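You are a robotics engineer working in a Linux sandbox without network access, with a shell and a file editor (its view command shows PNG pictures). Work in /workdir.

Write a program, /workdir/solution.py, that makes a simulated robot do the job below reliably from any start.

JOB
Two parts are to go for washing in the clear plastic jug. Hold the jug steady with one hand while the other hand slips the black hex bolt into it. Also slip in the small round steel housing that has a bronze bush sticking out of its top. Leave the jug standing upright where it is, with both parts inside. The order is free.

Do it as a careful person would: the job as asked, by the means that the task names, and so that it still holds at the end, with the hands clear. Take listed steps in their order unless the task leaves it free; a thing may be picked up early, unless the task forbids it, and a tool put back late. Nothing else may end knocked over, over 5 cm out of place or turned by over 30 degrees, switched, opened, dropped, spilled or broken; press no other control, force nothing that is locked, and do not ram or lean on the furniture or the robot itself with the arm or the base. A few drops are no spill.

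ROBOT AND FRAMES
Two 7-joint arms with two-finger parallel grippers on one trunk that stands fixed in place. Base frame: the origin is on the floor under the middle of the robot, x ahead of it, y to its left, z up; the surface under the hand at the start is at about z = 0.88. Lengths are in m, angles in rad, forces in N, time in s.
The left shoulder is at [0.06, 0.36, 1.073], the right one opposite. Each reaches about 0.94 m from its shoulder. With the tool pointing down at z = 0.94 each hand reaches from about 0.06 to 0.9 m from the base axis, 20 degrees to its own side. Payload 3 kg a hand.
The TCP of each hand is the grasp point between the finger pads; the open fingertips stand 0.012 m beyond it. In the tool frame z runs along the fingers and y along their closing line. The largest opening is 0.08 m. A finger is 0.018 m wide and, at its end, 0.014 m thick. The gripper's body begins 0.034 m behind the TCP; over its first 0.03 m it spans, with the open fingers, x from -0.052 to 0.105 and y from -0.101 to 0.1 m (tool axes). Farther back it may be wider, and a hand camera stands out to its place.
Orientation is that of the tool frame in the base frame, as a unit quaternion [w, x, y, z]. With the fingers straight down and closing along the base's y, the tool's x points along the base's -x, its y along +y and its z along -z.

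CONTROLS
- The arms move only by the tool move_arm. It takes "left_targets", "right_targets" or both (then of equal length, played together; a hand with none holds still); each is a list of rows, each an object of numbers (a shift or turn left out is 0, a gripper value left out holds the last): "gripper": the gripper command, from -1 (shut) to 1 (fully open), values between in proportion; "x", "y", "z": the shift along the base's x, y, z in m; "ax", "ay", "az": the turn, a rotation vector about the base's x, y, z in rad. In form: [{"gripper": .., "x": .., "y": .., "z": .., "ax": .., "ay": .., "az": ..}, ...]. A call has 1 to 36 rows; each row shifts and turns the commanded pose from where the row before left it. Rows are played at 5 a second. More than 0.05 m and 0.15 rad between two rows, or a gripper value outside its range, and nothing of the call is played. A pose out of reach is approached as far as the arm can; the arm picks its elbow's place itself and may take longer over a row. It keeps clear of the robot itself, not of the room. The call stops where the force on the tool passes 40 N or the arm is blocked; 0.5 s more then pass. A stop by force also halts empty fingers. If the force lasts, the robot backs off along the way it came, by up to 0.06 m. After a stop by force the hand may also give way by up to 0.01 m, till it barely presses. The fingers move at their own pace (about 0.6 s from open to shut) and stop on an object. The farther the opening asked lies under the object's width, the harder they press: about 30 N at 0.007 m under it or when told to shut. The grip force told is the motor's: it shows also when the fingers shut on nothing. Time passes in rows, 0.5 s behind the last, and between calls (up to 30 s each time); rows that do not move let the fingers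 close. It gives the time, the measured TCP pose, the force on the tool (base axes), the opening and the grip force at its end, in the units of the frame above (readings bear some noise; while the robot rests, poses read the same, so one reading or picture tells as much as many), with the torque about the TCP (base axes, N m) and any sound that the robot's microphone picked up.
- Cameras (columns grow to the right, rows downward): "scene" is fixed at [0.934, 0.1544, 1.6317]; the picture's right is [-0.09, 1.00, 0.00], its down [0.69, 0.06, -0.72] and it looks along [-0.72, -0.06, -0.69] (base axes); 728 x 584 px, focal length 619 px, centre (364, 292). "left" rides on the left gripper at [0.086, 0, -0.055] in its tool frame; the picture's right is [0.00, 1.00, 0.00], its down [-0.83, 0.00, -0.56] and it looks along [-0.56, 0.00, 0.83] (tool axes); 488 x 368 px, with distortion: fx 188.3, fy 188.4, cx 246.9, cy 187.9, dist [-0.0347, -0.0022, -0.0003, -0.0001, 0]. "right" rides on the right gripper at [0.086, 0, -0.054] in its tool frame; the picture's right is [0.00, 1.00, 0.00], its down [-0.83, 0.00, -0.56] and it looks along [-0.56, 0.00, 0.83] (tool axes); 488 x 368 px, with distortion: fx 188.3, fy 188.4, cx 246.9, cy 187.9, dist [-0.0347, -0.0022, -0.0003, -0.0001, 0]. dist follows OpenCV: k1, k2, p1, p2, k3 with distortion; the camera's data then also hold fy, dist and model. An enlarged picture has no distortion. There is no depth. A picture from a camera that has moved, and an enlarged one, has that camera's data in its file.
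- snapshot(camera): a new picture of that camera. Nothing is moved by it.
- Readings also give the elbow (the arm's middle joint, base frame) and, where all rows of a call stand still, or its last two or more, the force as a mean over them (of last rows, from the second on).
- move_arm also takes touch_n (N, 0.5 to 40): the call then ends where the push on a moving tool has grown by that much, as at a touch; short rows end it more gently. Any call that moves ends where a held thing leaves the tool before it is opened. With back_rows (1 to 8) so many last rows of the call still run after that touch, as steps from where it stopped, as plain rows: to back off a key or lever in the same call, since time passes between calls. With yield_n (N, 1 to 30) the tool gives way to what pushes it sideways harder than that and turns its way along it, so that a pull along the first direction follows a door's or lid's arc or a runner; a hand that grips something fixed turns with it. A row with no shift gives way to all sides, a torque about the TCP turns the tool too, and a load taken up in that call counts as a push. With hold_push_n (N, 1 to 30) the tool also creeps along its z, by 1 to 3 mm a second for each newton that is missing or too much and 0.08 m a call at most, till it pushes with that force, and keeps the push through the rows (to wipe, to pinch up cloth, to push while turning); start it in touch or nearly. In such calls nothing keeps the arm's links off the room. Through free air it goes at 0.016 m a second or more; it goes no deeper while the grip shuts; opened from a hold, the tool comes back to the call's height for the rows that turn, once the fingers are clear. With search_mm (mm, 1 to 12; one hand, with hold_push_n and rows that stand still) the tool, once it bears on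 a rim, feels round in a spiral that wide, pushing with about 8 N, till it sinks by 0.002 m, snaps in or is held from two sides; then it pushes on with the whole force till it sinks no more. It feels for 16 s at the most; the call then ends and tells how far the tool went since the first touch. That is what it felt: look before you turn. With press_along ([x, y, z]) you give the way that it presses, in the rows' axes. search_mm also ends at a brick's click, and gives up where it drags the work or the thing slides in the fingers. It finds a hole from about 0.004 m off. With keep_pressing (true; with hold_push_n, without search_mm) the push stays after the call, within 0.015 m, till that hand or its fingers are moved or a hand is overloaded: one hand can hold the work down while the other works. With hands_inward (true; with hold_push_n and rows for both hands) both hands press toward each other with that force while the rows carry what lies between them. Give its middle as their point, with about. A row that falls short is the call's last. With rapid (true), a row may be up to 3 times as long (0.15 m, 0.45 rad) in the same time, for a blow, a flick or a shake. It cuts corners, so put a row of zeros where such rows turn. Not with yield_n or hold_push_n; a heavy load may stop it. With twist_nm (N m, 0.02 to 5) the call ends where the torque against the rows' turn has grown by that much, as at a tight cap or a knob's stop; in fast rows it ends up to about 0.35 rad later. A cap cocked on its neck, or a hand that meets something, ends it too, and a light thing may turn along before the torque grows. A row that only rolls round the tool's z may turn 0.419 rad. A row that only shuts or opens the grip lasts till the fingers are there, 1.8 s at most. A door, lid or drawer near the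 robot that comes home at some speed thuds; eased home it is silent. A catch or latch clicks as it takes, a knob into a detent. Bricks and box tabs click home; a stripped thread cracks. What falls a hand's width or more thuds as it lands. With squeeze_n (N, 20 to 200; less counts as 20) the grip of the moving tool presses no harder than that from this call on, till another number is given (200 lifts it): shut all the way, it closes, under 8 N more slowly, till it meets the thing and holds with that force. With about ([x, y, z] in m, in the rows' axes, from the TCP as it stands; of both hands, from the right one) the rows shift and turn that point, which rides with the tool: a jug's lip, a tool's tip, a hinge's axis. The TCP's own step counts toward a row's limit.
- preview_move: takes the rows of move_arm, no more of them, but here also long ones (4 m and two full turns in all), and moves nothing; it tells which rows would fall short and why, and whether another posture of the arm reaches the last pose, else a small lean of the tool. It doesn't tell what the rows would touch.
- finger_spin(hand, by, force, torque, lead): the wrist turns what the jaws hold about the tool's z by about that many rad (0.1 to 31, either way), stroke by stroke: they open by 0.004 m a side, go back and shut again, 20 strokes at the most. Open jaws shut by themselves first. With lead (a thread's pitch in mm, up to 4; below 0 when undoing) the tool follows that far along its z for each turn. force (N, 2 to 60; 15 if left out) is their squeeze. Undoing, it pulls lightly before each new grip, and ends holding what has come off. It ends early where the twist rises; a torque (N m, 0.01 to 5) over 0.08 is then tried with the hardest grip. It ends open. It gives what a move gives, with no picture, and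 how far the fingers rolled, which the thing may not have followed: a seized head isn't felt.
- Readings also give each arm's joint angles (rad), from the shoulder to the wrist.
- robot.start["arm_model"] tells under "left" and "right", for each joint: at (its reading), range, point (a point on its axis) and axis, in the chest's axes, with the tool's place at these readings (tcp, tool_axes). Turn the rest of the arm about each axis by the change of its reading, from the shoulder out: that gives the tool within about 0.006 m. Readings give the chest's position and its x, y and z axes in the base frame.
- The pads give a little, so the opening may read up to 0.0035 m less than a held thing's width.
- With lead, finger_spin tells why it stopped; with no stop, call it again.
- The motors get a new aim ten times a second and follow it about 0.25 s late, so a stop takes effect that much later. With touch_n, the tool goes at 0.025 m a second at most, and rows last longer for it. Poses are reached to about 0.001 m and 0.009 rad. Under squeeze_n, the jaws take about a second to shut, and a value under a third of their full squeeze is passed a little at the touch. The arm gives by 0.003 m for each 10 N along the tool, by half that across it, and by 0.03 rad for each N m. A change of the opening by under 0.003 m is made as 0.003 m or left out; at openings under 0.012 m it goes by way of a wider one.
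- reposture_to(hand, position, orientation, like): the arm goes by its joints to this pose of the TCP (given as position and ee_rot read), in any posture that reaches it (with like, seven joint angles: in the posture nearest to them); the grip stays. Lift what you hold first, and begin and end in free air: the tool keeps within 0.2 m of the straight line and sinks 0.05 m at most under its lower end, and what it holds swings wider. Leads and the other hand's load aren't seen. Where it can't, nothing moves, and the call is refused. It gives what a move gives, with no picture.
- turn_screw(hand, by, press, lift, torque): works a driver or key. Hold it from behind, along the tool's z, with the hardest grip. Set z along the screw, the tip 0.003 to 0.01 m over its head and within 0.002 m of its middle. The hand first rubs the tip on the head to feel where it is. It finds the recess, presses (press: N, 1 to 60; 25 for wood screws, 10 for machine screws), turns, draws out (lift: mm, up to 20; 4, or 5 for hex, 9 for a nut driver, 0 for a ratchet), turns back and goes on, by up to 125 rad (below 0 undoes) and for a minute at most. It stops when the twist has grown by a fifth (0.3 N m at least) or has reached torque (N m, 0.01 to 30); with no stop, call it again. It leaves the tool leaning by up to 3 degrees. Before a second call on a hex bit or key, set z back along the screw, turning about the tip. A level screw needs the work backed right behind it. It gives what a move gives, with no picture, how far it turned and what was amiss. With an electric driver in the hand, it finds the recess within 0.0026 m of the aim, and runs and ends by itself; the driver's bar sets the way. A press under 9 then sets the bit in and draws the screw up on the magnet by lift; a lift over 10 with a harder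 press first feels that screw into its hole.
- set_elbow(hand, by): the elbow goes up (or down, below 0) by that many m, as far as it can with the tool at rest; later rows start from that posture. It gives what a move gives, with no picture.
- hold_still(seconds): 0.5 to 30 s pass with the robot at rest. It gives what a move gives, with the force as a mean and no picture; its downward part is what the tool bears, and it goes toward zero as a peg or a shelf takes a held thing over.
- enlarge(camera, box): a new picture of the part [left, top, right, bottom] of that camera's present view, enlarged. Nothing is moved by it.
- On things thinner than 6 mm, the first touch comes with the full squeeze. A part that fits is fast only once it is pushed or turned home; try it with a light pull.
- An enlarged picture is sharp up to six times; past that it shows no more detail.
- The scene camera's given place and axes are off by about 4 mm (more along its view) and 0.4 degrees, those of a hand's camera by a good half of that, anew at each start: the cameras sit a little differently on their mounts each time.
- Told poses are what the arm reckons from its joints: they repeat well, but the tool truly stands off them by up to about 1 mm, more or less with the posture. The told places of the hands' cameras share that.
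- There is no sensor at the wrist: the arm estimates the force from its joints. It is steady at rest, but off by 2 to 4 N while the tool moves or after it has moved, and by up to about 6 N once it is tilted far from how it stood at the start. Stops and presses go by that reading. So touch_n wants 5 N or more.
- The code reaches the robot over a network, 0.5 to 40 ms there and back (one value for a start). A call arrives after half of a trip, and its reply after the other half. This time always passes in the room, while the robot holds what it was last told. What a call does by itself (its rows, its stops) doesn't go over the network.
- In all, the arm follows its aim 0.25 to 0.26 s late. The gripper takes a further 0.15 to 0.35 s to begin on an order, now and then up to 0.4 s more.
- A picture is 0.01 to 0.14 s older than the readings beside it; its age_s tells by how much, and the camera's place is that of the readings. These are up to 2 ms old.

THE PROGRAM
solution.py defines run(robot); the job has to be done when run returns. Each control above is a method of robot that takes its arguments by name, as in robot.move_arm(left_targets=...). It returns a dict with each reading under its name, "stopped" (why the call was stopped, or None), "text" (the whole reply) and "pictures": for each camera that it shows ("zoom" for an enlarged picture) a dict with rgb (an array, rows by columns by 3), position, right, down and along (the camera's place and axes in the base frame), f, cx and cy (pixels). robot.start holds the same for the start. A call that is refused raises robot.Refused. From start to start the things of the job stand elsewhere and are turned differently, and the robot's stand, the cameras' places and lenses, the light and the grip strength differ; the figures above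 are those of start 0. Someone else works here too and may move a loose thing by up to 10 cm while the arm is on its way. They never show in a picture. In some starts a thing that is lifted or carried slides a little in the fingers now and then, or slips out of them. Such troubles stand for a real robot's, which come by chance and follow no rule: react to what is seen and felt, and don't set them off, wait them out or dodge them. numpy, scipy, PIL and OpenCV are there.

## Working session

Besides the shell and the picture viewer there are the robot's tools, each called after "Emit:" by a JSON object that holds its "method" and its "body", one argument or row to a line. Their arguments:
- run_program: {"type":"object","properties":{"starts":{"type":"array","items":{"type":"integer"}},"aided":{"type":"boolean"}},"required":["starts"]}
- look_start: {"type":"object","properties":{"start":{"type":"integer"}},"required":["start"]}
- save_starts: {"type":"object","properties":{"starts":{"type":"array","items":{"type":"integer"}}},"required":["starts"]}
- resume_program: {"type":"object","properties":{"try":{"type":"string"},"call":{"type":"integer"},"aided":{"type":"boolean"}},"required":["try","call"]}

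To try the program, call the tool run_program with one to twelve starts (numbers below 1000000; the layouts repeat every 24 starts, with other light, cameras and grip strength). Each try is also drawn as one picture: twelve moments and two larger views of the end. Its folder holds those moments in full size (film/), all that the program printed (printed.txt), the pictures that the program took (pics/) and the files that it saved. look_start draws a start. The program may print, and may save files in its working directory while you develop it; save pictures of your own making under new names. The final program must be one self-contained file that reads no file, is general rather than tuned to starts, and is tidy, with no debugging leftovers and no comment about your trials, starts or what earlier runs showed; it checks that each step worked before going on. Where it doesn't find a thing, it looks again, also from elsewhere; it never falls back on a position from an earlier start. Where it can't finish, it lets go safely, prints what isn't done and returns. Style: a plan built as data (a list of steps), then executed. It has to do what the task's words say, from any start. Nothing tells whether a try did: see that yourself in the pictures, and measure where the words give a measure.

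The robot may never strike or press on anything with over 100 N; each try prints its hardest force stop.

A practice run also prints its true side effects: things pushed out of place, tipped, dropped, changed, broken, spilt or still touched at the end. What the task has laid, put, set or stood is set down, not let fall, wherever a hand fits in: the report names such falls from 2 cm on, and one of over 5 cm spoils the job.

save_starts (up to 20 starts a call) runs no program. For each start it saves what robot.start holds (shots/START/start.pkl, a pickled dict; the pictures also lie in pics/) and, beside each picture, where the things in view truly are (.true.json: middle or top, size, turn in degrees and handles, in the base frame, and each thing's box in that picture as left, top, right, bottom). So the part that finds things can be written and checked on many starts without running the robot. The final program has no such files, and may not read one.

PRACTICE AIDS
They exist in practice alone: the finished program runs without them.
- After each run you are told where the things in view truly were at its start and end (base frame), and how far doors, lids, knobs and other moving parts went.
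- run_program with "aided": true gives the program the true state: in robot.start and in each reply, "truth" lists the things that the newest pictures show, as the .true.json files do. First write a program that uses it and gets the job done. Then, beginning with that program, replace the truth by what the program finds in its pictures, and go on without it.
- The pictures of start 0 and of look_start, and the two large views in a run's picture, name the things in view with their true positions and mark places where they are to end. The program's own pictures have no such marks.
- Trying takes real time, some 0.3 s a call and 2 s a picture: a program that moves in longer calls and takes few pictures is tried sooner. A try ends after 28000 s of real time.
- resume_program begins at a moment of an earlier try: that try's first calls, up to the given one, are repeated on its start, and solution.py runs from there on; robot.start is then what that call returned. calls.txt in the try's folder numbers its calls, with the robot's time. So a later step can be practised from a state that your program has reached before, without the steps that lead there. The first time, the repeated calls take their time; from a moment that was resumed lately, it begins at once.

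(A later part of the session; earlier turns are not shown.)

Emit:
{"method": "run_program", "body": {
  "starts": [49,51,34,38,47,24],
  "aided": true
}}

```text
start 49: the program ran to its end; ended at 143 s after 97 calls; force stops 0; side effects: none; picture: runs/018_start49/film.png
truly, at the start (base frame, m): measuring jug middle [0.767, -0.138, 0.952], turned -160.0 degrees; hex bolt middle [0.562, 0.052, 0.888], turned 89.0 degrees; bush housing middle [0.408, 0.183, 0.895], turned 135.0 degrees; back-up plate middle [0.672, 0.289, 0.887], turned 90.0 degrees; long shaft key middle [0.524, 0.398, 0.893], turned 89.0 degrees; lock washer middle [0.517, 0.211, 0.883], turned 147.0 degrees; lock washer middle [0.517, 0.183, 0.883], turned 178.0 degrees; left bronze bush middle [0.408, 0.183, 0.913], slid to 0.0 (shut 0.0, open 0.016)
truly, at the end (base frame, m): measuring jug middle [0.768, -0.139, 0.952], turned -160.0 degrees; hex bolt middle [0.822, -0.135, 0.917], turned 2.0 degrees; bush housing middle [0.783, -0.14, 0.899], turned -142.0 degrees; scouring sponge middle [0.55, -0.275, 0.896]; retaining ring middle [0.696, 0.096, 0.881], turned 90.0 degrees; red shop rag middle [0.582, -0.447, 0.883], its own corners [[0.654, -0.536, 0.883], [0.67, -0.379, 0.883], [0.514, -0.362, 0.886], [0.498, -0.518, 0.883]], 100% lying open; lock washer middle [0.512, 0.057, 0.883], turned -35.0 degrees; lock washer middle [0.514, 0.087, 0.883], turned 22.0 degrees; oil brush middle [0.42, -0.362, 0.884], turned -98.0 degrees; lock washer middle [0.514, 0.119, 0.883], turned 75.0 degrees; lock washer middle [0.515, 0.153, 0.883], turned -142.0 degrees; left bronze bush middle [0.783, -0.14, 0.917], slid to 0.0 (shut 0.0, open 0.016); lock washer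 middle [0.517, 0.183, 0.883], turned 178.0 degrees; oil pot middle [0.41, -0.54, 0.917], turned 90.0 degrees; lock washer middle [0.517, 0.211, 0.883], turned 147.0 degrees; back-up plate middle [0.672, 0.289, 0.887], turned 90.0 degrees
truly, parts that move: left bronze bush slides from 0 (shut) to 16 (open) mm: 0 at the start, 0 to 0 on the way, 0 at the end; scale tare key slides from 0 (shut) to 2 (open) mm: -0 at the start, -0 to -0 on the way, -0 at the end; scale power key slides from 0 (shut) to 2 (open) mm: -0 at the start, -0 to -0 on the way, -0 at the end
no staging 1.45
housing has slipped from left hand.
cpu 51 real 296 MB 450 finished True

start 51: the program ran to its end; ended at 135 s after 85 calls; force stops 0; side effects: none; picture: runs/018_start51/film.png
truly, at the start (base frame, m): measuring jug middle [0.669, -0.044, 0.952], turned 17.0 degrees; hex bolt middle [0.612, 0.102, 0.888], turned 89.0 degrees; bush housing middle [0.428, 0.266, 0.895], turned -170.0 degrees; scouring sponge middle [0.6, -0.225, 0.896]; left bronze bush middle [0.428, 0.266, 0.913], slid to 0.0 (shut 0.0, open 0.016); oil brush middle [0.47, -0.312, 0.884], turned -98.0 degrees; red shop rag middle [0.632, -0.397, 0.883], its own corners [[0.704, -0.486, 0.883], [0.72, -0.329, 0.883], [0.564, -0.312, 0.886], [0.548, -0.468, 0.883]], 100% lying open; lock washer middle [0.567, 0.261, 0.883], turned 147.0 degrees; lock washer middle [0.567, 0.233, 0.883], turned 178.0 degrees; lock washer middle [0.565, 0.203, 0.883], turned -142.0 degrees; lock washer middle [0.564, 0.169, 0.883], turned 75.0 degrees
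truly, at the end (base frame, m): measuring jug middle [0.67, -0.046, 0.952], turned 16.0 degrees; hex bolt middle [0.624, -0.044, 0.896], turned -11.0 degrees; bush housing middle [0.662, -0.045, 0.899], turned -174.0 degrees; red shop rag middle [0.632, -0.397, 0.883], its own corners [[0.704, -0.486, 0.883], [0.72, -0.329, 0.883], [0.564, -0.312, 0.886], [0.548, -0.468, 0.883]], 100% lying open; lock washer middle [0.564, 0.137, 0.883], turned 22.0 degrees; lock washer middle [0.564, 0.169, 0.883], turned 75.0 degrees; lock washer middle [0.562, 0.107, 0.883], turned -35.0 degrees; lock washer middle [0.565, 0.203, 0.883], turned -142.0 degrees; retaining ring middle [0.746, 0.146, 0.881], turned 90.0 degrees; degreaser spray middle [0.45, -0.63, 0.992], turned 70.0 degrees; lock washer middle [0.567, 0.233, 0.883], turned 178.0 degrees; left bronze bush middle [0.662, -0.045, 0.917], slid to 0.0 (shut 0.0, open 0.016); oil pot middle [0.46, -0.49, 0.917], turned 90.0 degrees; lock washer middle [0.567, 0.261, 0.883], turned 147.0 degrees; ink pad middle [0.77, -0.53, 0.888], turned 180.0 degrees; heater yoke middle [0.864, -0.74, 1.095], turned to 0.0 degrees (shut 0.0, open 110.0)
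truly, parts that move: left bronze bush slides from 0 (shut) to 16 (open) mm: 0 at the start, 0 to 0 on the way, 0 at the end; heater yoke turns from 0 (shut) to 110 (open) degrees: 0 at the start, 0 to 0 on the way, 0 at the end
no staging 1.45
housing is not where it was.
housing is not where it was.
cpu 46 real 301 MB 460 finished True

start 34: the program ran to its end; ended at 119 s after 78 calls; force stops 0; side effects: none; picture: runs/018_start34/film.png
truly, at the start (base frame, m): measuring jug middle [0.749, -0.186, 0.952], turned -160.0 degrees; hex bolt middle [0.662, 0.002, 0.888], turned 89.0 degrees; bush housing middle [0.506, 0.026, 0.895], turned -111.0 degrees; scouring sponge middle [0.65, -0.325, 0.896]; oil brush middle [0.52, -0.412, 0.884], turned -98.0 degrees; left bronze bush middle [0.506, 0.026, 0.913], slid to 0.0 (shut 0.0, open 0.016); lock washer middle [0.617, 0.133, 0.883], turned 178.0 degrees; lock washer middle [0.615, 0.103, 0.883], turned -142.0 degrees; lock washer middle [0.617, 0.161, 0.883], turned 147.0 degrees; lock washer middle [0.614, 0.069, 0.883], turned 75.0 degrees; lock washer middle [0.614, 0.037, 0.883], turned 22.0 degrees; red shop rag middle [0.682, -0.497, 0.883], its own corners [[0.754, -0.586, 0.883], [0.77, -0.429, 0.883], [0.614, -0.412, 0.886], [0.598, -0.568, 0.883]], 100% lying open; lock washer middle [0.612, 0.007, 0.883], turned -35.0 degrees
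truly, at the end (base frame, m): measuring jug middle [0.749, -0.186, 0.952], turned -160.0 degrees; hex bolt middle [0.76, -0.182, 0.912], turned 20.0 degrees; bush housing middle [0.762, -0.181, 0.899], turned -36.0 degrees; scouring sponge middle [0.65, -0.325, 0.896]; lock washer middle [0.614, 0.037, 0.883], turned 22.0 degrees; lock washer middle [0.614, 0.069, 0.883], turned 75.0 degrees; lock washer middle [0.612, 0.007, 0.883], turned -35.0 degrees; lock washer middle [0.615, 0.103, 0.883], turned -142.0 degrees; oil brush middle [0.52, -0.412, 0.884], turned -98.0 degrees; lock washer middle [0.617, 0.133, 0.883], turned 178.0 degrees; lock washer middle [0.617, 0.161, 0.883], turned 147.0 degrees; retaining ring middle [0.796, 0.046, 0.881], turned 90.0 degrees; red shop rag middle [0.682, -0.497, 0.883], its own corners [[0.754, -0.586, 0.883], [0.77, -0.429, 0.883], [0.614, -0.412, 0.886], [0.598, -0.568, 0.883]], 100% lying open; oil pot middle [0.51, -0.59, 0.917], turned 90.0 degrees; left bronze bush middle [0.762, -0.181, 0.917], slid to 0.0 (shut 0.0, open 0.016); back-up plate middle [0.772, 0.239, 0.887], turned 90.0 degrees
truly, parts that move: left bronze bush slides from 0 (shut) to 16 (open) mm: 0 at the start, 0 to 0 on the way, 0 at the end
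no staging 1.45
cpu 37 real 234 MB 459 finished True

start 38: the program ran to its end; ended at 169 s after 106 calls; force stops 0; side effects: none; picture: runs/018_start38/film.png
truly, at the start (base frame, m): measuring jug middle [0.525, -0.086, 0.952], turned 42.0 degrees; hex bolt middle [0.612, 0.052, 0.888], turned 89.0 degrees; bush housing middle [0.395, 0.17, 0.895], turned 27.0 degrees; left bronze bush middle [0.395, 0.17, 0.913], slid to 0.0 (shut 0.0, open 0.016); lock washer middle [0.567, 0.211, 0.883], turned 147.0 degrees; lock washer middle [0.567, 0.183, 0.883], turned 178.0 degrees; lock washer middle [0.565, 0.153, 0.883], turned -142.0 degrees; lock washer middle [0.564, 0.119, 0.883], turned 75.0 degrees; lock washer middle [0.564, 0.087, 0.883], turned 22.0 degrees; lock washer middle [0.562, 0.057, 0.883], turned -35.0 degrees; long shaft key middle [0.574, 0.398, 0.893], turned 89.0 degrees; scouring sponge middle [0.6, -0.275, 0.896]; back-up plate middle [0.722, 0.289, 0.887], turned 90.0 degrees
truly, at the end (base frame, m): measuring jug middle [0.525, -0.085, 0.952], turned 44.0 degrees; hex bolt middle [0.515, -0.097, 0.936], turned 108.0 degrees; bush housing middle [0.518, -0.097, 0.899], turned 10.0 degrees; left bronze bush middle [0.518, -0.097, 0.917], slid to 0.0 (shut 0.0, open 0.016); scouring sponge middle [0.6, -0.275, 0.896]; lock washer middle [0.565, 0.153, 0.883], turned -142.0 degrees; lock washer middle [0.567, 0.183, 0.883], turned 178.0 degrees; lock washer middle [0.564, 0.119, 0.883], turned 75.0 degrees; lock washer middle [0.567, 0.211, 0.883], turned 147.0 degrees; lock washer middle [0.564, 0.087, 0.883], turned 22.0 degrees; oil brush middle [0.47, -0.362, 0.884], turned -98.0 degrees; retaining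 ring middle [0.746, 0.096, 0.881], turned 90.0 degrees; lock washer middle [0.562, 0.057, 0.883], turned -35.0 degrees; back-up plate middle [0.722, 0.289, 0.887], turned 90.0 degrees; long shaft key middle [0.574, 0.398, 0.893], turned 89.0 degrees; red shop rag middle [0.632, -0.447, 0.883], its own corners [[0.704, -0.536, 0.883], [0.72, -0.379, 0.883], [0.564, -0.362, 0.886], [0.548, -0.518, 0.883]], 100% lying open
truly, parts that move: left bronze bush slides from 0 (shut) to 16 (open) mm: 0 at the start, 0 to 0 on the way, 0 at the end
no staging 1.45
right hand does not see housing in its place.
cpu 55 real 339 MB 459 finished True

start 47: the program ran to its end; ended at 165 s after 103 calls; force stops 0; side effects: none; picture: runs/018_start47/film.png
truly, at the start (base frame, m): measuring jug middle [0.79, -0.221, 0.952], turned -5.0 degrees; hex bolt middle [0.612, 0.002, 0.888], turned 89.0 degrees; bush housing middle [0.402, 0.096, 0.895], turned -37.0 degrees; scouring sponge middle [0.6, -0.325, 0.896]; lock washer middle [0.567, 0.161, 0.883], turned 147.0 degrees; lock washer middle [0.567, 0.133, 0.883], turned 178.0 degrees; lock washer middle [0.565, 0.103, 0.883], turned -142.0 degrees; left bronze bush middle [0.402, 0.096, 0.913], slid to 0.0 (shut 0.0, open 0.016); lock washer middle [0.564, 0.069, 0.883], turned 75.0 degrees; lock washer middle [0.564, 0.037, 0.883], turned 22.0 degrees; oil brush middle [0.47, -0.412, 0.884], turned -98.0 degrees; long shaft key middle [0.574, 0.348, 0.893], turned 89.0 degrees; back-up plate middle [0.722, 0.239, 0.887], turned 90.0 degrees; lock washer middle [0.562, 0.007, 0.883], turned -35.0 degrees; retaining ring middle [0.746, 0.046, 0.881], turned 90.0 degrees; red shop rag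 middle [0.632, -0.497, 0.883], its own corners [[0.704, -0.586, 0.883], [0.72, -0.429, 0.883], [0.564, -0.412, 0.886], [0.548, -0.568, 0.883]], 100% lying open
truly, at the end (base frame, m): measuring jug middle [0.791, -0.22, 0.952], turned -4.0 degrees; hex bolt middle [0.746, -0.231, 0.897], turned -159.0 degrees; bush housing middle [0.782, -0.224, 0.899], turned -96.0 degrees; red shop rag middle [0.632, -0.497, 0.883], its own corners [[0.704, -0.586, 0.883], [0.72, -0.429, 0.883], [0.564, -0.412, 0.886], [0.548, -0.568, 0.883]], 100% lying open; lock washer middle [0.567, 0.161, 0.883], turned 147.0 degrees; lock washer middle [0.567, 0.133, 0.883], turned 178.0 degrees; scouring sponge middle [0.6, -0.325, 0.896]; lock washer middle [0.565, 0.103, 0.883], turned -142.0 degrees; back-up plate middle [0.722, 0.239, 0.887], turned 90.0 degrees; lock washer middle [0.564, 0.069, 0.883], turned 75.0 degrees; lock washer middle [0.564, 0.037, 0.883], turned 22.0 degrees; retaining ring middle [0.746, 0.046, 0.881], turned 90.0 degrees; lock washer middle [0.562, 0.007, 0.883], turned -35.0 degrees; oil brush middle [0.47, -0.412, 0.884], turned -98.0 degrees; oil pot middle [0.46, -0.59, 0.917], turned 90.0 degrees; long shaft key middle [0.574, 0.348, 0.893], turned 89.0 degrees
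truly, parts that move: left bronze bush slides from 0 (shut) to 16 (open) mm: 0 at the start, 0 to 0 on the way, 0 at the end; scale tare key slides from 0 (shut) to 2 (open) mm: -0 at the start, -0 to -0 on the way, -0 at the end; scale power key slides from 0 (shut) to 2 (open) mm: -0 at the start, -0 to -0 on the way, -0 at the end
no staging 1.45
cpu 39 real 334 MB 459 finished True

start 24: the program ran to its end; ended at 129 s after 84 calls; force stops 0; side effects: none; picture: runs/018_start24/film.png
truly, at the start (base frame, m): measuring jug middle [0.415, 0.005, 0.952], turned -174.0 degrees; hex bolt middle [0.562, 0.102, 0.888], turned 89.0 degrees; bush housing middle [0.371, 0.277, 0.895], turned -12.0 degrees; long shaft key middle [0.524, 0.448, 0.893], turned 89.0 degrees; scouring sponge middle [0.55, -0.225, 0.896]; flanged taper bushing middle [0.678, 0.55, 0.919], turned 90.0 degrees; back-up plate middle [0.672, 0.339, 0.887], turned 90.0 degrees; left bronze bush middle [0.371, 0.277, 0.913], slid to 0.0 (shut 0.0, open 0.016); lock washer middle [0.517, 0.262, 0.883], turned 147.0 degrees; lock washer middle [0.517, 0.234, 0.883], turned 178.0 degrees; lock washer middle [0.514, 0.203, 0.883], turned -142.0 degrees; oil brush middle [0.42, -0.312, 0.884], turned -98.0 degrees; red shop rag middle [0.582, -0.397, 0.883], its own corners [[0.654, -0.486, 0.883], [0.67, -0.329, 0.883], [0.514, -0.311, 0.886], [0.498, -0.467, 0.883]], 100% lying open; lock washer middle [0.514, 0.169, 0.883], turned 75.0 degrees
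truly, at the end (base frame, m): measuring jug middle [0.415, 0.006, 0.952], turned -176.0 degrees; hex bolt middle [0.426, 0.006, 0.936], turned 71.0 degrees; bush housing middle [0.431, 0.006, 0.899], turned -27.0 degrees; scouring sponge middle [0.55, -0.225, 0.896]; lock washer middle [0.517, 0.262, 0.883], turned 147.0 degrees; lock washer middle [0.517, 0.234, 0.883], turned 178.0 degrees; lock washer middle [0.514, 0.203, 0.883], turned -142.0 degrees; lock washer middle [0.514, 0.169, 0.883], turned 75.0 degrees; lock washer middle [0.514, 0.137, 0.883], turned 22.0 degrees; left bronze bush middle [0.431, 0.006, 0.917], slid to 0.0 (shut 0.0, open 0.016); lock washer middle [0.512, 0.107, 0.883], turned -35.0 degrees; long shaft key middle [0.524, 0.448, 0.893], turned 89.0 degrees; back-up plate middle [0.672, 0.339, 0.887], turned 90.0 degrees; oil brush middle [0.42, -0.312, 0.884], turned -98.0 degrees; retaining ring middle [0.696, 0.146, 0.881], turned 90.0 degrees; red shop rag middle [0.582, -0.397, 0.883], its own corners [[0.654, -0.486, 0.883], [0.67, -0.329, 0.883], [0.514, -0.311, 0.886], [0.498, -0.467, 0.883]], 100% lying open
truly, parts that move: left bronze bush slides from 0 (shut) to 16 (open) mm: 0 at the start, 0 to 0 on the way, 0 at the end
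no staging 1.45
right hand does not see housing in its place.
cpu 50 real 290 MB 459 finished True
```

```bash
cd /workdir; ls; cat mk.sh; wc -l src/*; cat src/head.py src/kin.py src/plan.py
```

```text
__pycache__
e1.py
e2.py
e3.py
e4.py
e5.py
e6.py
geo.py
lib.py
mk.sh
mont.py
offl.py
pics
runs
shots
solution.py
src
start0
tab.py
tbolt.py
tbolt2.py
tcarry.py
tclose.py
tk.py
tstart.py
#!/bin/bash
cd /workdir/src; F="head.py kin.py plan.py see.py rig.py job.py"
case $1 in log) F="$F dev_truth.py dev_log.py";; stage) F="$F dev_truth.py dev_log.py dev_stage.py";; esac
cat $F > ../solution.py; python3 -m py_compile ../solution.py && wc -l ../solution.py
    63 src/dev_log.py
    36 src/dev_stage.py
    15 src/dev_truth.py
    48 src/explib.py
    43 src/head.py
   386 src/job.py
   287 src/kin.py
   132 src/kin_old.py
   497 src/plan.py
   176 src/rig.py
   337 src/see.py
  2020 total
"""Put the bush housing and the hex bolt into the clear jug while the other hand holds the jug.

The program finds the three things by matching their outlines in the pictures, chooses which hand
holds and how, builds a list of steps and executes it. A step that fails its check leads to a new
look and a new plan.
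"""
from dataclasses import dataclass
from functools import partial
from itertools import product

import cv2
import numpy as np
from scipy.sparse.csgraph import dijkstra
from scipy.spatial.transform import Rotation

HANDS = ("left", "right")
OTHER = {"left": "right", "right": "left"}
UP = np.array([0.0, 0.0, 1.0])

# Heights (m): the bench top, what may stand on it where the work is, and what may stand at its far ends.
BENCH = 0.88
CLUTTER_HEIGHT = 0.07
TALL_HEIGHT = 0.25
WORK_HALF_WIDTH = 0.54

# Corners (x, y) of the part of the bench that the hands reach.
NEAR_CORNER, FAR_CORNER = np.array([0.3, -0.55]), np.array([0.95, 0.55])

# The jug, measured from the middle of its foot; its x axis points at the handle.
JUG_HEIGHT = 0.145
JUG_FLOOR = 0.004
RIM_RADIUS = 0.0594
FOOT_RADIUS = 0.0505
HANDLE_WIDTH = 0.022
HANDLE_LINE = np.array([(0.058, 0.134), (0.08, 0.135), (0.089, 0.132), (0.0945, 0.125), (0.096, 0.116), (0.0946, 0.03)])
WALL_THICKNESS = 0.003
SPOUT_FLANK_ANGLE = 0.55
SPOUT_FLANK_OFFSET = 0.021

# The parts as stacks of cylinders (radius, from, to) along their own z axis.
HOUSING_STACK = ((0.034, 0.0, 0.008), (0.0245, 0.008, 0.03), (0.012, 0.03, 0.046))
BOLT_STACK = ((0.006, -0.026, 0.0185), (0.01, 0.0185, 0.026))


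# ---------------------------------------------------------------- geometry

def unit(v):
    v = np.asarray(v, float)
    return v / (np.linalg.norm(v, axis=-1, keepdims=True) + 1e-12)


def heading(angle):
    return np.stack([np.cos(angle), np.sin(angle), np.zeros_like(angle, float)], -1)


def turn(axis, angle):
    """Rotation matrices about one axis, for an angle or an array of angles."""
    K = np.cross(np.eye(3), unit(axis))
    angle = np.asarray(angle, float)[..., None, None]
    return np.eye(3) + np.sin(angle) * K + (1 - np.cos(angle)) * (K @ K)


def apply(R, v):
    return (R @ v[..., None])[..., 0]


def inverse(R):
    return np.swapaxes(R, -1, -2)


def angle_about(axis, u, v):
    return np.arctan2(np.cross(u, v) @ axis, (u * v).sum(-1) - (u @ axis) * (v @ axis))


def two_turns(first, second, u, v, branch):
    """Angles about two perpendicular axes that take u to v; NaN where there are none."""
    a, b = v @ first, u @ second
    square = (u * u).sum(-1) - a * a - b * b
    c = branch * np.sqrt(np.where(square > 0, square, np.nan))
    between = np.multiply.outer(a, first) + np.multiply.outer(b, second) + np.multiply.outer(c, np.cross(first, second))
    return angle_about(first, between, v), angle_about(second, u, between)


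def wrapped(angle):
    return (angle + np.pi) % (2 * np.pi) - np.pi


def from_quat(q):
    return Rotation.from_quat(np.roll(q, -1)).as_matrix()


def to_quat(R):
    return np.roll(Rotation.from_matrix(R).as_quat(), 1).tolist()


def twist(old, new):
    """The rotation vector that takes one orientation to another."""
    return Rotation.from_matrix(new @ old.T).as_rotvec()


def tool_frame(fingers, closing):
    z = unit(fingers)
    y = unit(closing - (closing @ z) * z)
    return np.column_stack([np.cross(y, z), y, z])


def leaders(places, scores, apart, count):
    """Indices of the best places that lie apart from each other."""
    scores, chosen = np.array(scores, float), []
    while len(chosen) < count and np.isfinite(scores).any():
        chosen.append(scores.argmax())
        scores[np.linalg.norm(places - places[chosen[-1]], axis=1) < apart] = -np.inf
    return chosen


def in_batches(function, *columns):
    """The function's results for long columns, worked out a few hundred rows at a time to spare memory."""
    return np.concatenate([function(*(c[i:i + 300] for c in columns)) for i in range(0, len(columns[0]), 300)])


def ring(radius, z, count):
    return heading(np.linspace(0, 2 * np.pi, count, endpoint=False)) * np.reshape(radius, (-1, 1)) + UP * z


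def rim_radius(angle):
    """Radius of the jug's rim, with the spout opposite the handle."""
    return RIM_RADIUS + 0.012 * np.exp(-(wrapped(angle - np.pi) / 0.27) ** 2)


def polyline(points, count):
    run = np.r_[0, np.cumsum(np.linalg.norm(np.diff(points, axis=0), axis=1))]
    return np.column_stack([np.interp(np.linspace(0, run[-1], count), run, column) for column in points.T])


def jug_shell():
    rim = rim_radius(np.linspace(0, 2 * np.pi, 60, endpoint=False))
    rings = [ring(rim, JUG_HEIGHT, 60)]
    rings += [ring(np.interp(z, (0, JUG_HEIGHT), (FOOT_RADIUS, RIM_RADIUS - 0.001)), z, 30) for z in np.linspace(0.01, 0.13, 7)]
    rings += [np.insert(polyline(HANDLE_LINE + 0.003, 14), 1, side * HANDLE_WIDTH / 2, axis=1) for side in (-1, 1)]
    return np.vstack(rings)


def stack_shell(stack):
    return np.vstack([ring(r, z, int(6 + 400 * r)) for r, low, high in stack for z in (low, high)])


SHELLS = {"jug": jug_shell(), "housing": stack_shell(HOUSING_STACK), "bolt": stack_shell(BOLT_STACK)}
MIDDLES = {"jug": 0.0, "housing": 0.012, "bolt": 0.0}


class Table:
    """Named arrays of equal length."""

    def __init__(self, **columns):
        self.__dict__.update(columns)

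    @classmethod
    def of(cls, rows):
        return cls(**{name: np.array([row[name] for row in rows]) for name in rows[0]})

    @classmethod
    def joined(cls, tables):
        return cls(**{name: np.concatenate([vars(t)[name] for t in tables]) for name in vars(tables[0])})

    def __getitem__(self, index):
        return type(self)(**{name: column[index] for name, column in vars(self).items()})


@dataclass
class Thing:
    """A rigid thing: its kind, and its own frame in the base frame."""
    kind: str
    pos: np.ndarray
    rot: np.ndarray

    def place(self, points):
        return points @ self.rot.T + self.pos

    def shell(self):
        return self.place(SHELLS[self.kind])

    def middle(self):
        return self.place(UP * MIDDLES[self.kind])


# ---------------------------------------------------------------- the robot's shape and kinematics

def hand_boxes(opening):
    """Boxes (low corner, high corner) in the tool frame: body, fittings, camera, then the four finger boxes."""
    w = opening / 2
    boxes = [((-0.02, -0.101, -0.06), (0.02, 0.101, -0.034)), ((-0.03, -0.103, -0.112), (0.03, 0.103, -0.06)),
             ((-0.052, -0.018, -0.08), (-0.02, 0.018, -0.037)), ((0.074, -0.014, -0.084), (0.108, 0.014, -0.046)),
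             ((0.03, -0.007, -0.112), (0.09, 0.007, -0.072))]
    for near, far in ((w, w + 0.014), (-w - 0.014, -w)):
        boxes.append(((-0.009, near, -0.01), (0.009, far, 0.012)))
    for near, far in ((w + 0.008, w + 0.026), (-w - 0.026, -w - 0.008)):
        boxes.append(((-0.0105, near, -0.034), (0.0105, far, -0.01)))
    return np.array(boxes)


BODY = slice(0, 5)
CAMERA_PLACE, CAMERA_AXIS = np.array([0.086, 0, -0.055]), np.array([-0.56, 0, 0.83])


def box_gap(pos, rot, boxes, points):
    """Least distance between points of the base frame and boxes that ride on each of the given tool poses."""
    local = ((points - pos[..., None, :]) @ rot).astype(np.float32)
    least = np.full(local.shape[:-2], np.inf, np.float32)
    for low, high in boxes.astype(np.float32):
        outside = np.maximum(np.maximum(low - local, local - high), 0)
        least = np.minimum(least, np.einsum("...k,...k", outside, outside).min(-1))
    return np.sqrt(least)


def lowest(pos, rot, boxes):
    """Height of the lowest corner of the boxes for each tool pose."""
    rise = rot[..., 2, :]
    return pos[..., 2] + (rise @ boxes.mean(1).T - np.abs(rise) @ (boxes[:, 1] - boxes[:, 0]).T / 2).min(-1)


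def ball_gap(a, radius_a, b, radius_b):
    """Least gap between each set of balls in a (..., m, 3) and the one set b (k, 3)."""
    a, b = (a - b[0]).astype(np.float32), (b - b[0]).astype(np.float32)
    square = (a * a).sum(-1)[..., None] + (b * b).sum(-1) - 2 * a @ b.T
    return ((np.sqrt(np.maximum(square, 0)) - np.float32(radius_b)).min(-1) - radius_a).min(-1)


class Arm:
    """Kinematics of one arm, and balls that cover it."""

    SWINGS = np.array([0, 0.08, 0.17, 0.28, 0.42, 0.6, 0.85, 1.2, 1.7, 2.4])

    def __init__(self, start, hand):
        model = start["arm_model"][hand]
        chest = np.array(start["chest position"], float)
        self.side = 1 if hand == "left" else -1
        self.at = np.array(model["at"], float)
        self.low, self.high = np.array(model["range"], float).T
        self.point = np.array(model["point"], float) + chest
        self.axis = unit(model["axis"])
        self.tcp = np.array(model["tcp"], float) + chest
        self.rot = Rotation.from_matrix(np.array(model["tool_axes"], float).T).as_matrix()
        offset = self.point[6] - self.point[5]
        self.knuckle = offset - (offset @ self.axis[6]) * self.axis[6]
        self.rest = np.array([0.3, 0.0, 0.2, 1.9, 0.0, 1.1, 0.0])
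        self.mishaps = []
        self.cover()

    def cover(self):
        p, a, tool = self.point, self.axis, self.rot[:, 2]
        upper, fore, knuckle = unit(p[2] - p[1]), a[4] * np.sign(a[4] @ (p[4] - p[3])), p[5] + self.knuckle
        balls = [(0, p[0] - UP * d, 0.07) for d in (0.12, 0.22)]
        balls += [(1, p[1] + a[1] * d, 0.062) for d in (-0.07, 0, 0.07)]
        balls += [(2, p[1] + upper * d, 0.062) for d in (0.12, 0.2, 0.28)]
        balls += [(3, p[3] + a[3] * d, 0.06) for d in (-0.055, 0, 0.055)]
        balls += [(4, p[4] - fore * d - a[5] * s, r) for d, s, r in (
            (0.31, 0, 0.062), (0.23, 0, 0.062), (0.17, 0.04, 0.05), (0.12, 0.075, 0.04), (0.07, 0.085, 0.04),
            (0, 0.08, 0.054), (0, 0.04, 0.054))]
        balls += [(5, p[5] + a[5] * 0.008, 0.052), (5, p[5] + self.knuckle / 2, 0.052)]
        balls += [(5, knuckle + tool * d, 0.049) for d in (-0.038, 0, 0.035)]
        hand = [(0, 0, -0.132, 0.047), (0, 0.06 * self.side, -0.124, 0.034), (0, -0.07 * self.side, -0.112, 0.024)]
        hand += [(0, y, -0.052, 0.024) for y in np.linspace(-0.081, 0.081, 7)]
        hand += [(0, y, -0.084, 0.031) for y in np.linspace(-0.078, 0.078, 6)]
        hand += [(-0.035, 0, -0.058, 0.028), (0.091, 0, -0.065, 0.022), (0.06, 0, -0.09, 0.016)]
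        self.arm_balls = len(balls) + 3
        hand += [(0, y, -0.012, 0.026) for y in (-0.028, 0.028)]
        balls += [(6, self.tcp + self.rot @ ball[:3], ball[3]) for ball in hand]
        self.link, self.centre, self.radius = (np.array(column) for column in zip(*balls))

    def links(self, q):
        """Rigid motion (R, t) of each link from the model's posture, for joint angles of shape (..., 7)."""
        R, t, Rs, ts = np.eye(3), np.zeros(3), [], []
        for i in range(7):
            J = turn(self.axis[i], q[..., i] - self.at[i])
            t = t + apply(R, self.point[i] - J @ self.point[i])
            R = R @ J
            Rs.append(R)
            ts.append(t)
        return np.stack(Rs, -3), np.stack(ts, -2)

    def pose(self, q):
        R, t = self.links(q)
        return R[..., 6, :, :] @ self.tcp + t[..., 6, :], R[..., 6, :, :] @ self.rot

    def balls(self, q):
        R, t = self.links(q)
        return np.concatenate([self.centre[self.link == i] @ inverse(R[..., i, :, :]) + t[..., i, None, :] for i in range(7)], -2)

    def postures(self, pos, rot):
        """Closed-form joint angles (n, k, 7) for n poses, over both branches of wrist and shoulder; NaN where none."""
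        a, shoulder, elbow, wrist = self.axis, self.point[0], self.point[3], self.point[4]
        M = (rot @ self.rot.T)[:, None]
        outward = apply(inverse(M), (pos - shoulder)[:, None])
        d7 = angle_about(a[6], outward, self.knuckle) + np.r_[self.SWINGS, -self.SWINGS[1:], np.pi]
        M6 = M @ turn(a[6], -d7)
        to_shoulder = shoulder - pos[:, None] - M6 @ (wrist - self.tcp)
        u, v = wrist - elbow, shoulder - elbow
        cosine = (u @ u + v @ v - (to_shoulder ** 2).sum(-1)) / (2 * np.linalg.norm(u) * np.linalg.norm(v))
        d4 = angle_about(a[3], u, v) - np.arccos(np.where(np.abs(cosine) < 1, cosine, np.nan))
        R4 = turn(a[3], d4)
        found = []
        for flip in (1, -1):
            d5, d6 = two_turns(a[4], a[5], apply(inverse(M6), to_shoulder), inverse(R4) @ v + elbow - wrist, flip)
            M3 = M6 @ inverse(R4 @ turn(a[4], d5) @ turn(a[5], d6))
            for lean in (1, -1):
                d1, d2 = two_turns(a[0], a[1], a[2], M3 @ a[2], lean)
                d3 = angle_about(a[2], a[1], inverse(turn(a[0], d1) @ turn(a[1], d2)) @ M3 @ a[1])
                found.append(np.stack([d1, d2, d3, d4, d5, d6, d7], -1))
        return self.low + (np.concatenate(found, 1) + self.at - self.low) % (2 * np.pi)

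    def strain(self, q):
        """How awkward a posture is: far from rest, near a joint's end or near full stretch; inf if unusable."""
        room = np.minimum(q - self.low, self.high - q)
        cost = ((q - self.rest) ** 2) @ np.array([0.12, 0.06, 0.15, 0.0, 0.06, 0.03, 0.015])
        cost += 5 * (np.maximum(0.45 - room, 0) ** 2).sum(-1) + 3 * np.maximum(1.1 - q[..., 3], 0) ** 2
        return np.where((room.min(-1) > 0.1) & (q[..., 3] > 0.66), cost, np.inf)

    def follow(self, pos, rot, q, rounds=12):
        """Joint angles for poses near the postures q, by damped least squares, and which poses were met."""
        for _ in range(rounds):
            R, t = self.links(q)
            p = R[..., 6, :, :] @ self.tcp + t[..., 6, :]
            miss = rot @ inverse(R[..., 6, :, :] @ self.rot)
            miss = Rotation.from_matrix(miss.reshape(-1, 3, 3)).as_rotvec().reshape(p.shape)
            error = np.concatenate([pos - p, 0.3 * miss], -1)
            axes = apply(R, self.axis)
            Jt = np.concatenate([np.cross(axes, p[..., None, :] - apply(R, self.point) - t), 0.3 * axes], -1)
            step = Jt @ np.linalg.solve(inverse(Jt) @ Jt + 2e-4 * np.eye(6), error[..., None])
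            q = np.clip(q + np.clip(step[..., 0], -0.3, 0.3), self.low + 0.05, self.high - 0.05)
        return q, np.linalg.norm(error, axis=-1) < 0.001


# ---------------------------------------------------------------- choosing grips

TILTS = np.radians([0, 15, -15, 30, -30, 42, -42, 54, -54])
< truncated lines 378-596 >
...(UP, yaw) @ turn(np.eye(3)[1], tilt) @ DOWN
        aside = heading(yaw) * (1 if tilt > 0 else -1)
        way = UP + slant * aside
        bottom = (part @ rot[2]).min()
        for height in (-0.028, -0.018, -0.007, 0.002, 0.012, 0.022):
            depth = -(height + bottom)
            if depth > 0.011:
                pos = jug.pos + UP * (JUG_HEIGHT + height) + aside * (entry - slant * depth) - (rot @ middle) * (1 - UP)
                rows.append(dict(pos=pos, rot=rot, back=way * (depth + 0.045), cost=22 * (height + 0.028) + 10 * entry,
                                 group=pick.group, load=pick.load, opening=min(pick.width + LOOSEN, 0.08)))
    moves = Moves.of(rows)
    boxes = hand_boxes(moves.opening[0])
    moves = moves.costing(0.3 * tightness(box_gap(moves.pos, moves.rot, boxes[BODY], jug.shell()[:90]), 0.005, 0.008))
    inside = np.vstack([part, box_points(boxes[5:], 1)]) @ inverse(moves.rot) + (moves.pos - jug.pos)[:, None]
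    sunk = JUG_HEIGHT + 0.002 - inside[..., 2]
    at_rim = inside + sunk[..., None] * (moves.back / moves.back[:, 2:])[:, None]
    wall = np.interp(inside[..., 2], (0, JUG_HEIGHT), (FOOT_RADIUS, RIM_RADIUS)) - 0.002
    gap = np.minimum(wall - np.linalg.norm(inside[..., :2], axis=-1), RIM_RADIUS - 0.002 - np.linalg.norm(at_rim[..., :2], axis=-1))
    return moves.costing(tightness(np.where(sunk > 0, gap, 1).min(1), 0.005, 0.016))


def beside_holder(arm, moves, kind, holder, hold, most=30):
    """The best of these moves that keep clear of the other arm as it holds the jug."""
    if not len(moves):
        return moves
    theirs, n = holder.balls(hold.q), arm.arm_balls
    hands = ball_gap(moves.balls[:, :, n:-2], arm.radius[n:-2], theirs[n:-2], holder.radius[n:-2]).min(1)
    moves = moves.costing(1.5 * tightness(hands, 0.003, 0.035))[:4 * most]
    links = np.minimum(ball_gap(moves.balls[:, :, :n], arm.radius[:n], theirs, holder.radius),
                       ball_gap(moves.balls[:, :, n:], arm.radius[n:], theirs[:n], holder.radius[:n])).min(1)
    moves = moves.costing(1.5 * tightness(links, 0.01, 0.05))[:most]
    if not len(moves):
        return moves
    own = box_points(hand_boxes(moves.opening[0]), 0.02)
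    points = np.concatenate([np.broadcast_to(own, (len(moves), *own.shape)), carried(kind, moves.load)], 1) @ inverse(moves.rot)
    swept = (points[:, None] + moves.track(7)[:, :, None]).reshape(len(moves), -1, 3)
    return moves.costing(1.5 * tightness(box_gap(hold.pos, hold.rot, hand_boxes(hold.width), swept), 0.007, 0.025))


@dataclass
class Errand:
    """How one part gets into the jug; early means that it has to be picked up before the jug is held."""
    kind: str
    pick: Moves
    drop: Moves
    early: bool
    cost: float


def drops_for(arm, jug, part, pick):
    """The drops that this arm can make after these picks; a standing housing is kept nearly upright."""
    if not len(pick):
        return pick
    tilts = {g: TILTS[np.abs(TILTS - TILTS[g]) <= LEAN] if stands(part) else TILTS for g in np.unique(pick.group)}
    moves = Moves.joined([drops(jug, part.kind, pick[pick.group == g][0], tilts[g]) for g in tilts])
    return fitted(arm, moves.costing(stands(part) * 10 * (1 - np.abs((moves.rot @ moves.load[:, :3, :3])[:, 2, 2]))), jug)


def best_errand(arm, kind, pick, drop, holder, hold):
    drop = beside_holder(arm, drop, kind, holder, hold, 60)
    errands = []
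    for group in np.unique(drop.group) if len(drop) else ():
        ways, end = pick[pick.group == group], drop[drop.group == group][0]
        ways = ways.costing(0.15 * np.abs(ways.q - end.q)[:, 4:].sum(1))
        free = beside_holder(arm, ways[:40], kind, holder, hold, 4)
        errands.append(Errand(kind, ways[0], end, True, end.cost + ways.cost[0] + EARLY_COST[kind]))
        if len(free):
            errands.append(Errand(kind, free[0], end, False, end.cost + free.cost[0]))
    return min(errands, key=lambda e: e.cost, default=None)


def choose(arms, jug, parts, bench, held):
    """The holding hand, its hold and the errands (for the first part at least) that cost least, or None.

    held tells what each hand has now. A hold is kept unless another is clearly better; a part in hand stays there.
    """
    best, missed = (np.inf, None), 14.0
    for hand in HANDS:
        holder, arm = arms[hand], arms[OTHER[hand]]
        mine, theirs = held.get(hand), held.get(OTHER[hand])
        if mine and mine.kind != "jug":
            continue
        options = []
        for i, part in enumerate(parts):
            if theirs and theirs.kind == part.kind:
                pick = Moves.of([vars(theirs.move)])
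            else:
                pick = fitted(arm, picks(part, np.vstack([t.shell() for t in [jug] + parts[i + 1:]]), bench), jug)
            options.append((pick, drops_for(arm, jug, part, pick)))
        floor = [pick.cost[0] + drop.cost[0] if len(drop) else missed for pick, drop in options]
        table = fitted(holder, holds(jug), jug)
        candidates = ([(-2.0, mine.move)] if mine else []) + [(hold.cost, hold) for hold in table.first(len(table))]
        for cost, hold in candidates if len(options[0][1]) else ():
            errands = []
            for i, part in enumerate(parts):
                if cost + sum(floor[i:]) >= best[0]:
                    break
                errand = best_errand(arm, part.kind, *options[i], holder, hold)
                cost += errand.cost if errand else missed if errands else np.inf
                errands += [errand] if errand else []
            else:
                best = min(best, (cost, (hand, hold, errands)), key=lambda b: b[0])
    return best[1]


def stations(poses):
    """A table of places for the tool to go to, with no approach."""
    return Moves.of([dict(pos=pos, rot=rot, back=np.zeros(3), cost=0.0) for pos, rot in poses])


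def vantages(target, distance):
    """Tool poses from which the hand's camera looks at the target from that far."""
    rots = [turn(UP, yaw) @ turn(np.eye(3)[1], tilt) @ DOWN for yaw, tilt in product(YAWS, (-0.25, 0, 0.25))]
    return stations((target - rot @ (CAMERA_PLACE + distance * CAMERA_AXIS), rot) for rot in rots)


def waiting_places(side):
    """Tool poses high over a hand's own side of the bench."""
    return stations((np.array([x, side * y, BENCH + 0.36]), turn(UP, yaw) @ DOWN)
                    for x, y, yaw in product((0.48, 0.56, 0.64), (0.05, 0.15, 0.25, 0.35, 0.45), YAWS[::2]))


# ---------------------------------------------------------------- ways through free air

CARRY_HEIGHTS = (0.03, 0.05, CLUTTER_HEIGHT + 0.022)


def underside(pos, rot, load):
    """The point under the middle of a load that is level with its lowest point, for each tool pose."""
    points = load @ inverse(rot) + pos[..., None, :]
    return points.mean(-2) * (1 - UP) + UP * points[..., 2:].min(-2)


class Airspace:
    """Joint paths for one arm that keep clear of the bench, the jug, the other arm and itself.

    A load is carried low and over bare bench where that can be done, as a fall does least harm there.
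    """

    MARGIN = 0.03

    def __init__(self, arm, other, other_q, jug, bench, load=None):
        self.arm, self.jug, self.bench, self.load = arm, jug, bench, load
        self.theirs = other.balls(other_q), other.radius
        self.rng = np.random.default_rng(len(arm.mishaps))

    def gap(self, q):
        balls, radius = self.arm.balls(q), self.arm.radius
        gap = self_gap(self.arm, balls)
        if self.load is not None:
            pos, rot = self.arm.pose(q)
            points = self.load @ inverse(rot) + pos[..., None, :]
            balls, radius = np.concatenate([balls, points], -2), np.r_[radius, np.full(len(self.load), 0.008)]
        balls, radius = balls[..., 5:, :], radius[5:]
        gap = np.minimum(gap, headroom(balls, radius, self.load is not None and self.bench))
        return np.minimum(gap, np.minimum(ball_gap(balls, radius, *self.theirs), jug_gap(self.jug, balls, radius)))

    def harm(self, points):
        """What a fall of the load from these places would cost: more from higher up, near other things and near the edge."""
        height = np.maximum(points[..., 2] - BENCH - 0.02, 0.005)
        from_jug = np.linalg.norm((points - self.jug.pos)[..., :2], axis=-1) if self.jug else np.inf
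        from_edge = points[..., 0] - self.bench.edge
        room = np.minimum(np.minimum(self.bench.clearance(points), from_edge), from_jug - 0.08)
        crowded = np.clip(1 - (room - 0.035) / (0.02 + 0.3 * height), 0, 1)
        return np.where(from_jug < 0.03, 1, 20 * height * (1 + 3 * crowded)) + np.clip(0.025 - from_edge, 0, 0.04) * 1500

    def parking(self, pos, rot):
        """Tool poses, turned about the vertical only, in which the load hangs where a fall would do little harm."""
        xs, ys = np.arange(self.bench.edge + 0.05, 0.8, 0.04), np.arange(-0.48, 0.49, 0.04)
        spots = np.stack(np.meshgrid(xs, ys, BENCH + np.array(CARRY_HEIGHTS)), -1).reshape(-1, 3)
        spots = spots[(self.bench.clearance(spots) > 0.04) | (spots[:, 2] > BENCH + CLUTTER_HEIGHT)]
        costs = 0.5 * self.harm(spots) + 25 * (spots[:, 2] - BENCH) + 1.5 * np.linalg.norm(spots - pos, axis=1)
        chosen, rots = leaders(spots, -costs, 0.075, 70), turn(UP, YAWS[::2]) @ rot
        offsets = underside(np.zeros((len(rots), 3)), rots, self.load)
        places = stations((spots[i] - offset, R) for i in chosen for offset, R in zip(offsets, rots))
        return places.costing(np.repeat(costs[chosen], len(rots)))

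    def carrying_postures(self, ends, count):
        """Postures around the way between the two ends in which the load hangs as it does there, each at several heights."""
        end_pos, end_rot = self.arm.pose(ends)
        first, last = underside(end_pos, end_rot, self.load)
        along = np.clip(self.rng.uniform(-0.1, 1.1, (8 * count, 1)), 0, 1)
        spots = (first + along * (last - first) + self.rng.normal(0, 0.1, (8 * count, 3))) * (1 - UP) + UP * (BENCH + 0.1)
        chosen = leaders(spots, -self.harm(spots) - self.rng.uniform(0, 3, len(spots)), 0.02, count)
        spots, along = np.vstack([spots[chosen], first, last]), np.vstack([along[chosen], 0, 1])
        along[:-2] = np.clip(along[:-2] + self.rng.normal(0, 0.3, (len(chosen), 1)), 0, 1)
        seeds = ends[0] + along * (ends[1] - ends[0])
        rot = self.arm.pose(seeds)[1]
        for _ in range(3):
            upward = apply(rot, unit(end_rot[0, 2] + along * (end_rot[1, 2] - end_rot[0, 2])))
            rot = Rotation.from_rotvec(np.cross(upward, UP)).as_matrix() @ rot
        pos = spots * (1 - UP) - underside(np.zeros_like(spots), rot, self.load)
        levels = [BENCH + height for height in CARRY_HEIGHTS] + [z for z in (first[2], last[2]) if z > BENCH + JUG_HEIGHT]
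        return np.vstack([q[met] for q, met in (self.arm.follow(pos + UP * z, rot, seeds) for z in levels)])

    def scattered_postures(self, ends, count, spread):
        """Postures above the two ends and around the straight way between them."""
        end_pos, end_rot = self.arm.pose(ends)
        q = ends[0] + np.clip(self.rng.uniform(-0.2, 1.2, (count, 1)), 0, 1) * (ends[1] - ends[0])
        q += self.rng.normal(0, spread, (count, 7)) * self.rng.uniform(0.3, 1, (count, 1))
        raised = [self.arm.follow(end_pos + UP * rise, end_rot, ends)[0] for rise in (0.05, 0.1, 0.16)]
        return np.vstack(raised + [np.clip(q, self.arm.low + 0.1, self.arm.high - 0.1)])

    def effort(self, q):
        """The cost of legs, each given by postures (..., n, 7) along it."""
        joint_way = joint_distance(q[..., 0, :], q[..., -1, :])
        if self.load is None:
            return 0.4 + joint_way
        track = underside(*self.arm.pose(q), self.load)
        length = np.linalg.norm(np.diff(track, axis=-2), axis=-1).sum(-1)
        return (0.05 + length + 0.03 * joint_way) * (0.4 + self.harm(track).mean(-1))

    def free(self, q, ends, end_gaps):
        """Which postures keep the margin, which narrows toward an end that is itself tight. A load stays under the hand and over the bench."""
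        (pos, rot), (end_pos, end_rot) = self.arm.pose(q), self.arm.pose(ends)
        away = np.linalg.norm(pos[:, None] - end_pos, axis=-1) + 0.05 * np.linalg.norm(q[:, None] - ends, axis=-1)
        ok = (self.gap(q) >= np.minimum(self.MARGIN, (end_gaps - 0.003 + 0.12 * away).min(1))) & (q[:, 3] > 0.5)
        if self.load is None:
            return ok
        return ok & (rot[:, 2, 2] < end_rot[:, 2, 2].max() + 0.25) & (pos[:, 0] > min(self.bench.edge + 0.015, *end_pos[:, 0] - 0.02))

    def path(self, start, goal):
        """Postures that lead from start to goal, or None."""
        ends, loaded = np.array([start, goal]), self.load is not None
        free = partial(self.free, ends=ends, end_gaps=self.gap(ends))

        def leg_cost(a, b):
            q = np.linspace(a, b, int(np.abs(b - a).max() / 0.04) + 3)
            return self.effort(q) if free(q).all() else np.inf

        if not loaded and np.isfinite(leg_cost(start, goal)):
            return [goal]
        nodes = ends
        for count, spread in ((200, 0.25), (600, 0.6)):
            more = self.scattered_postures(ends, count, spread)
            more = np.vstack([self.carrying_postures(ends, 80), more]) if loaded else more
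            nodes = np.vstack([nodes, more[free(more)][:300]])
            linked = joint_distance(nodes[:, None], nodes).argsort(1).argsort(1) <= 24
            linked[:2] = True
            a, b = np.nonzero(np.triu(linked | linked.T, 1))
            legs, costs = np.linspace(nodes[a], nodes[b], 3, axis=1), np.full(linked.shape, np.inf)
            costs[a, b] = costs[b, a] = np.where(in_batches(free, legs[:, 1]), in_batches(self.effort, legs), np.inf)
            route = cheapest_route(costs, lambda i, j: leg_cost(nodes[i], nodes[j]))
            if route:
                return straightened(list(nodes[route]), leg_cost)[1:]
        return None


def cheapest_route(costs, true_cost):
    """The cheapest route from node 0 to node 1, or None. The costs are guesses, replaced as soon as a best route relies on them."""
    known = set()
    for _ in range(300):
        distance, before = dijkstra(costs, indices=0, return_predecessors=True)
        if not np.isfinite(distance[1]):
            break
        route = [1]
        while route[0]:
            route.insert(0, before[route[0]])
        unknown = [leg for leg in zip(route, route[1:]) if leg not in known]
        if not unknown:
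            return route
        for a, b in unknown:
            costs[a, b] = costs[b, a] = true_cost(a, b)
            known |= {(a, b), (b, a)}
    return None


def straightened(route, cost):
    """The route without the stops that are not worth their cost."""
    for i in range(len(route) - 2, 0, -1):
        a, b, c = route[i - 1:i + 2]
        if cost(a, c) < cost(a, b) + cost(b, c):
            del route[i]
    return route
```

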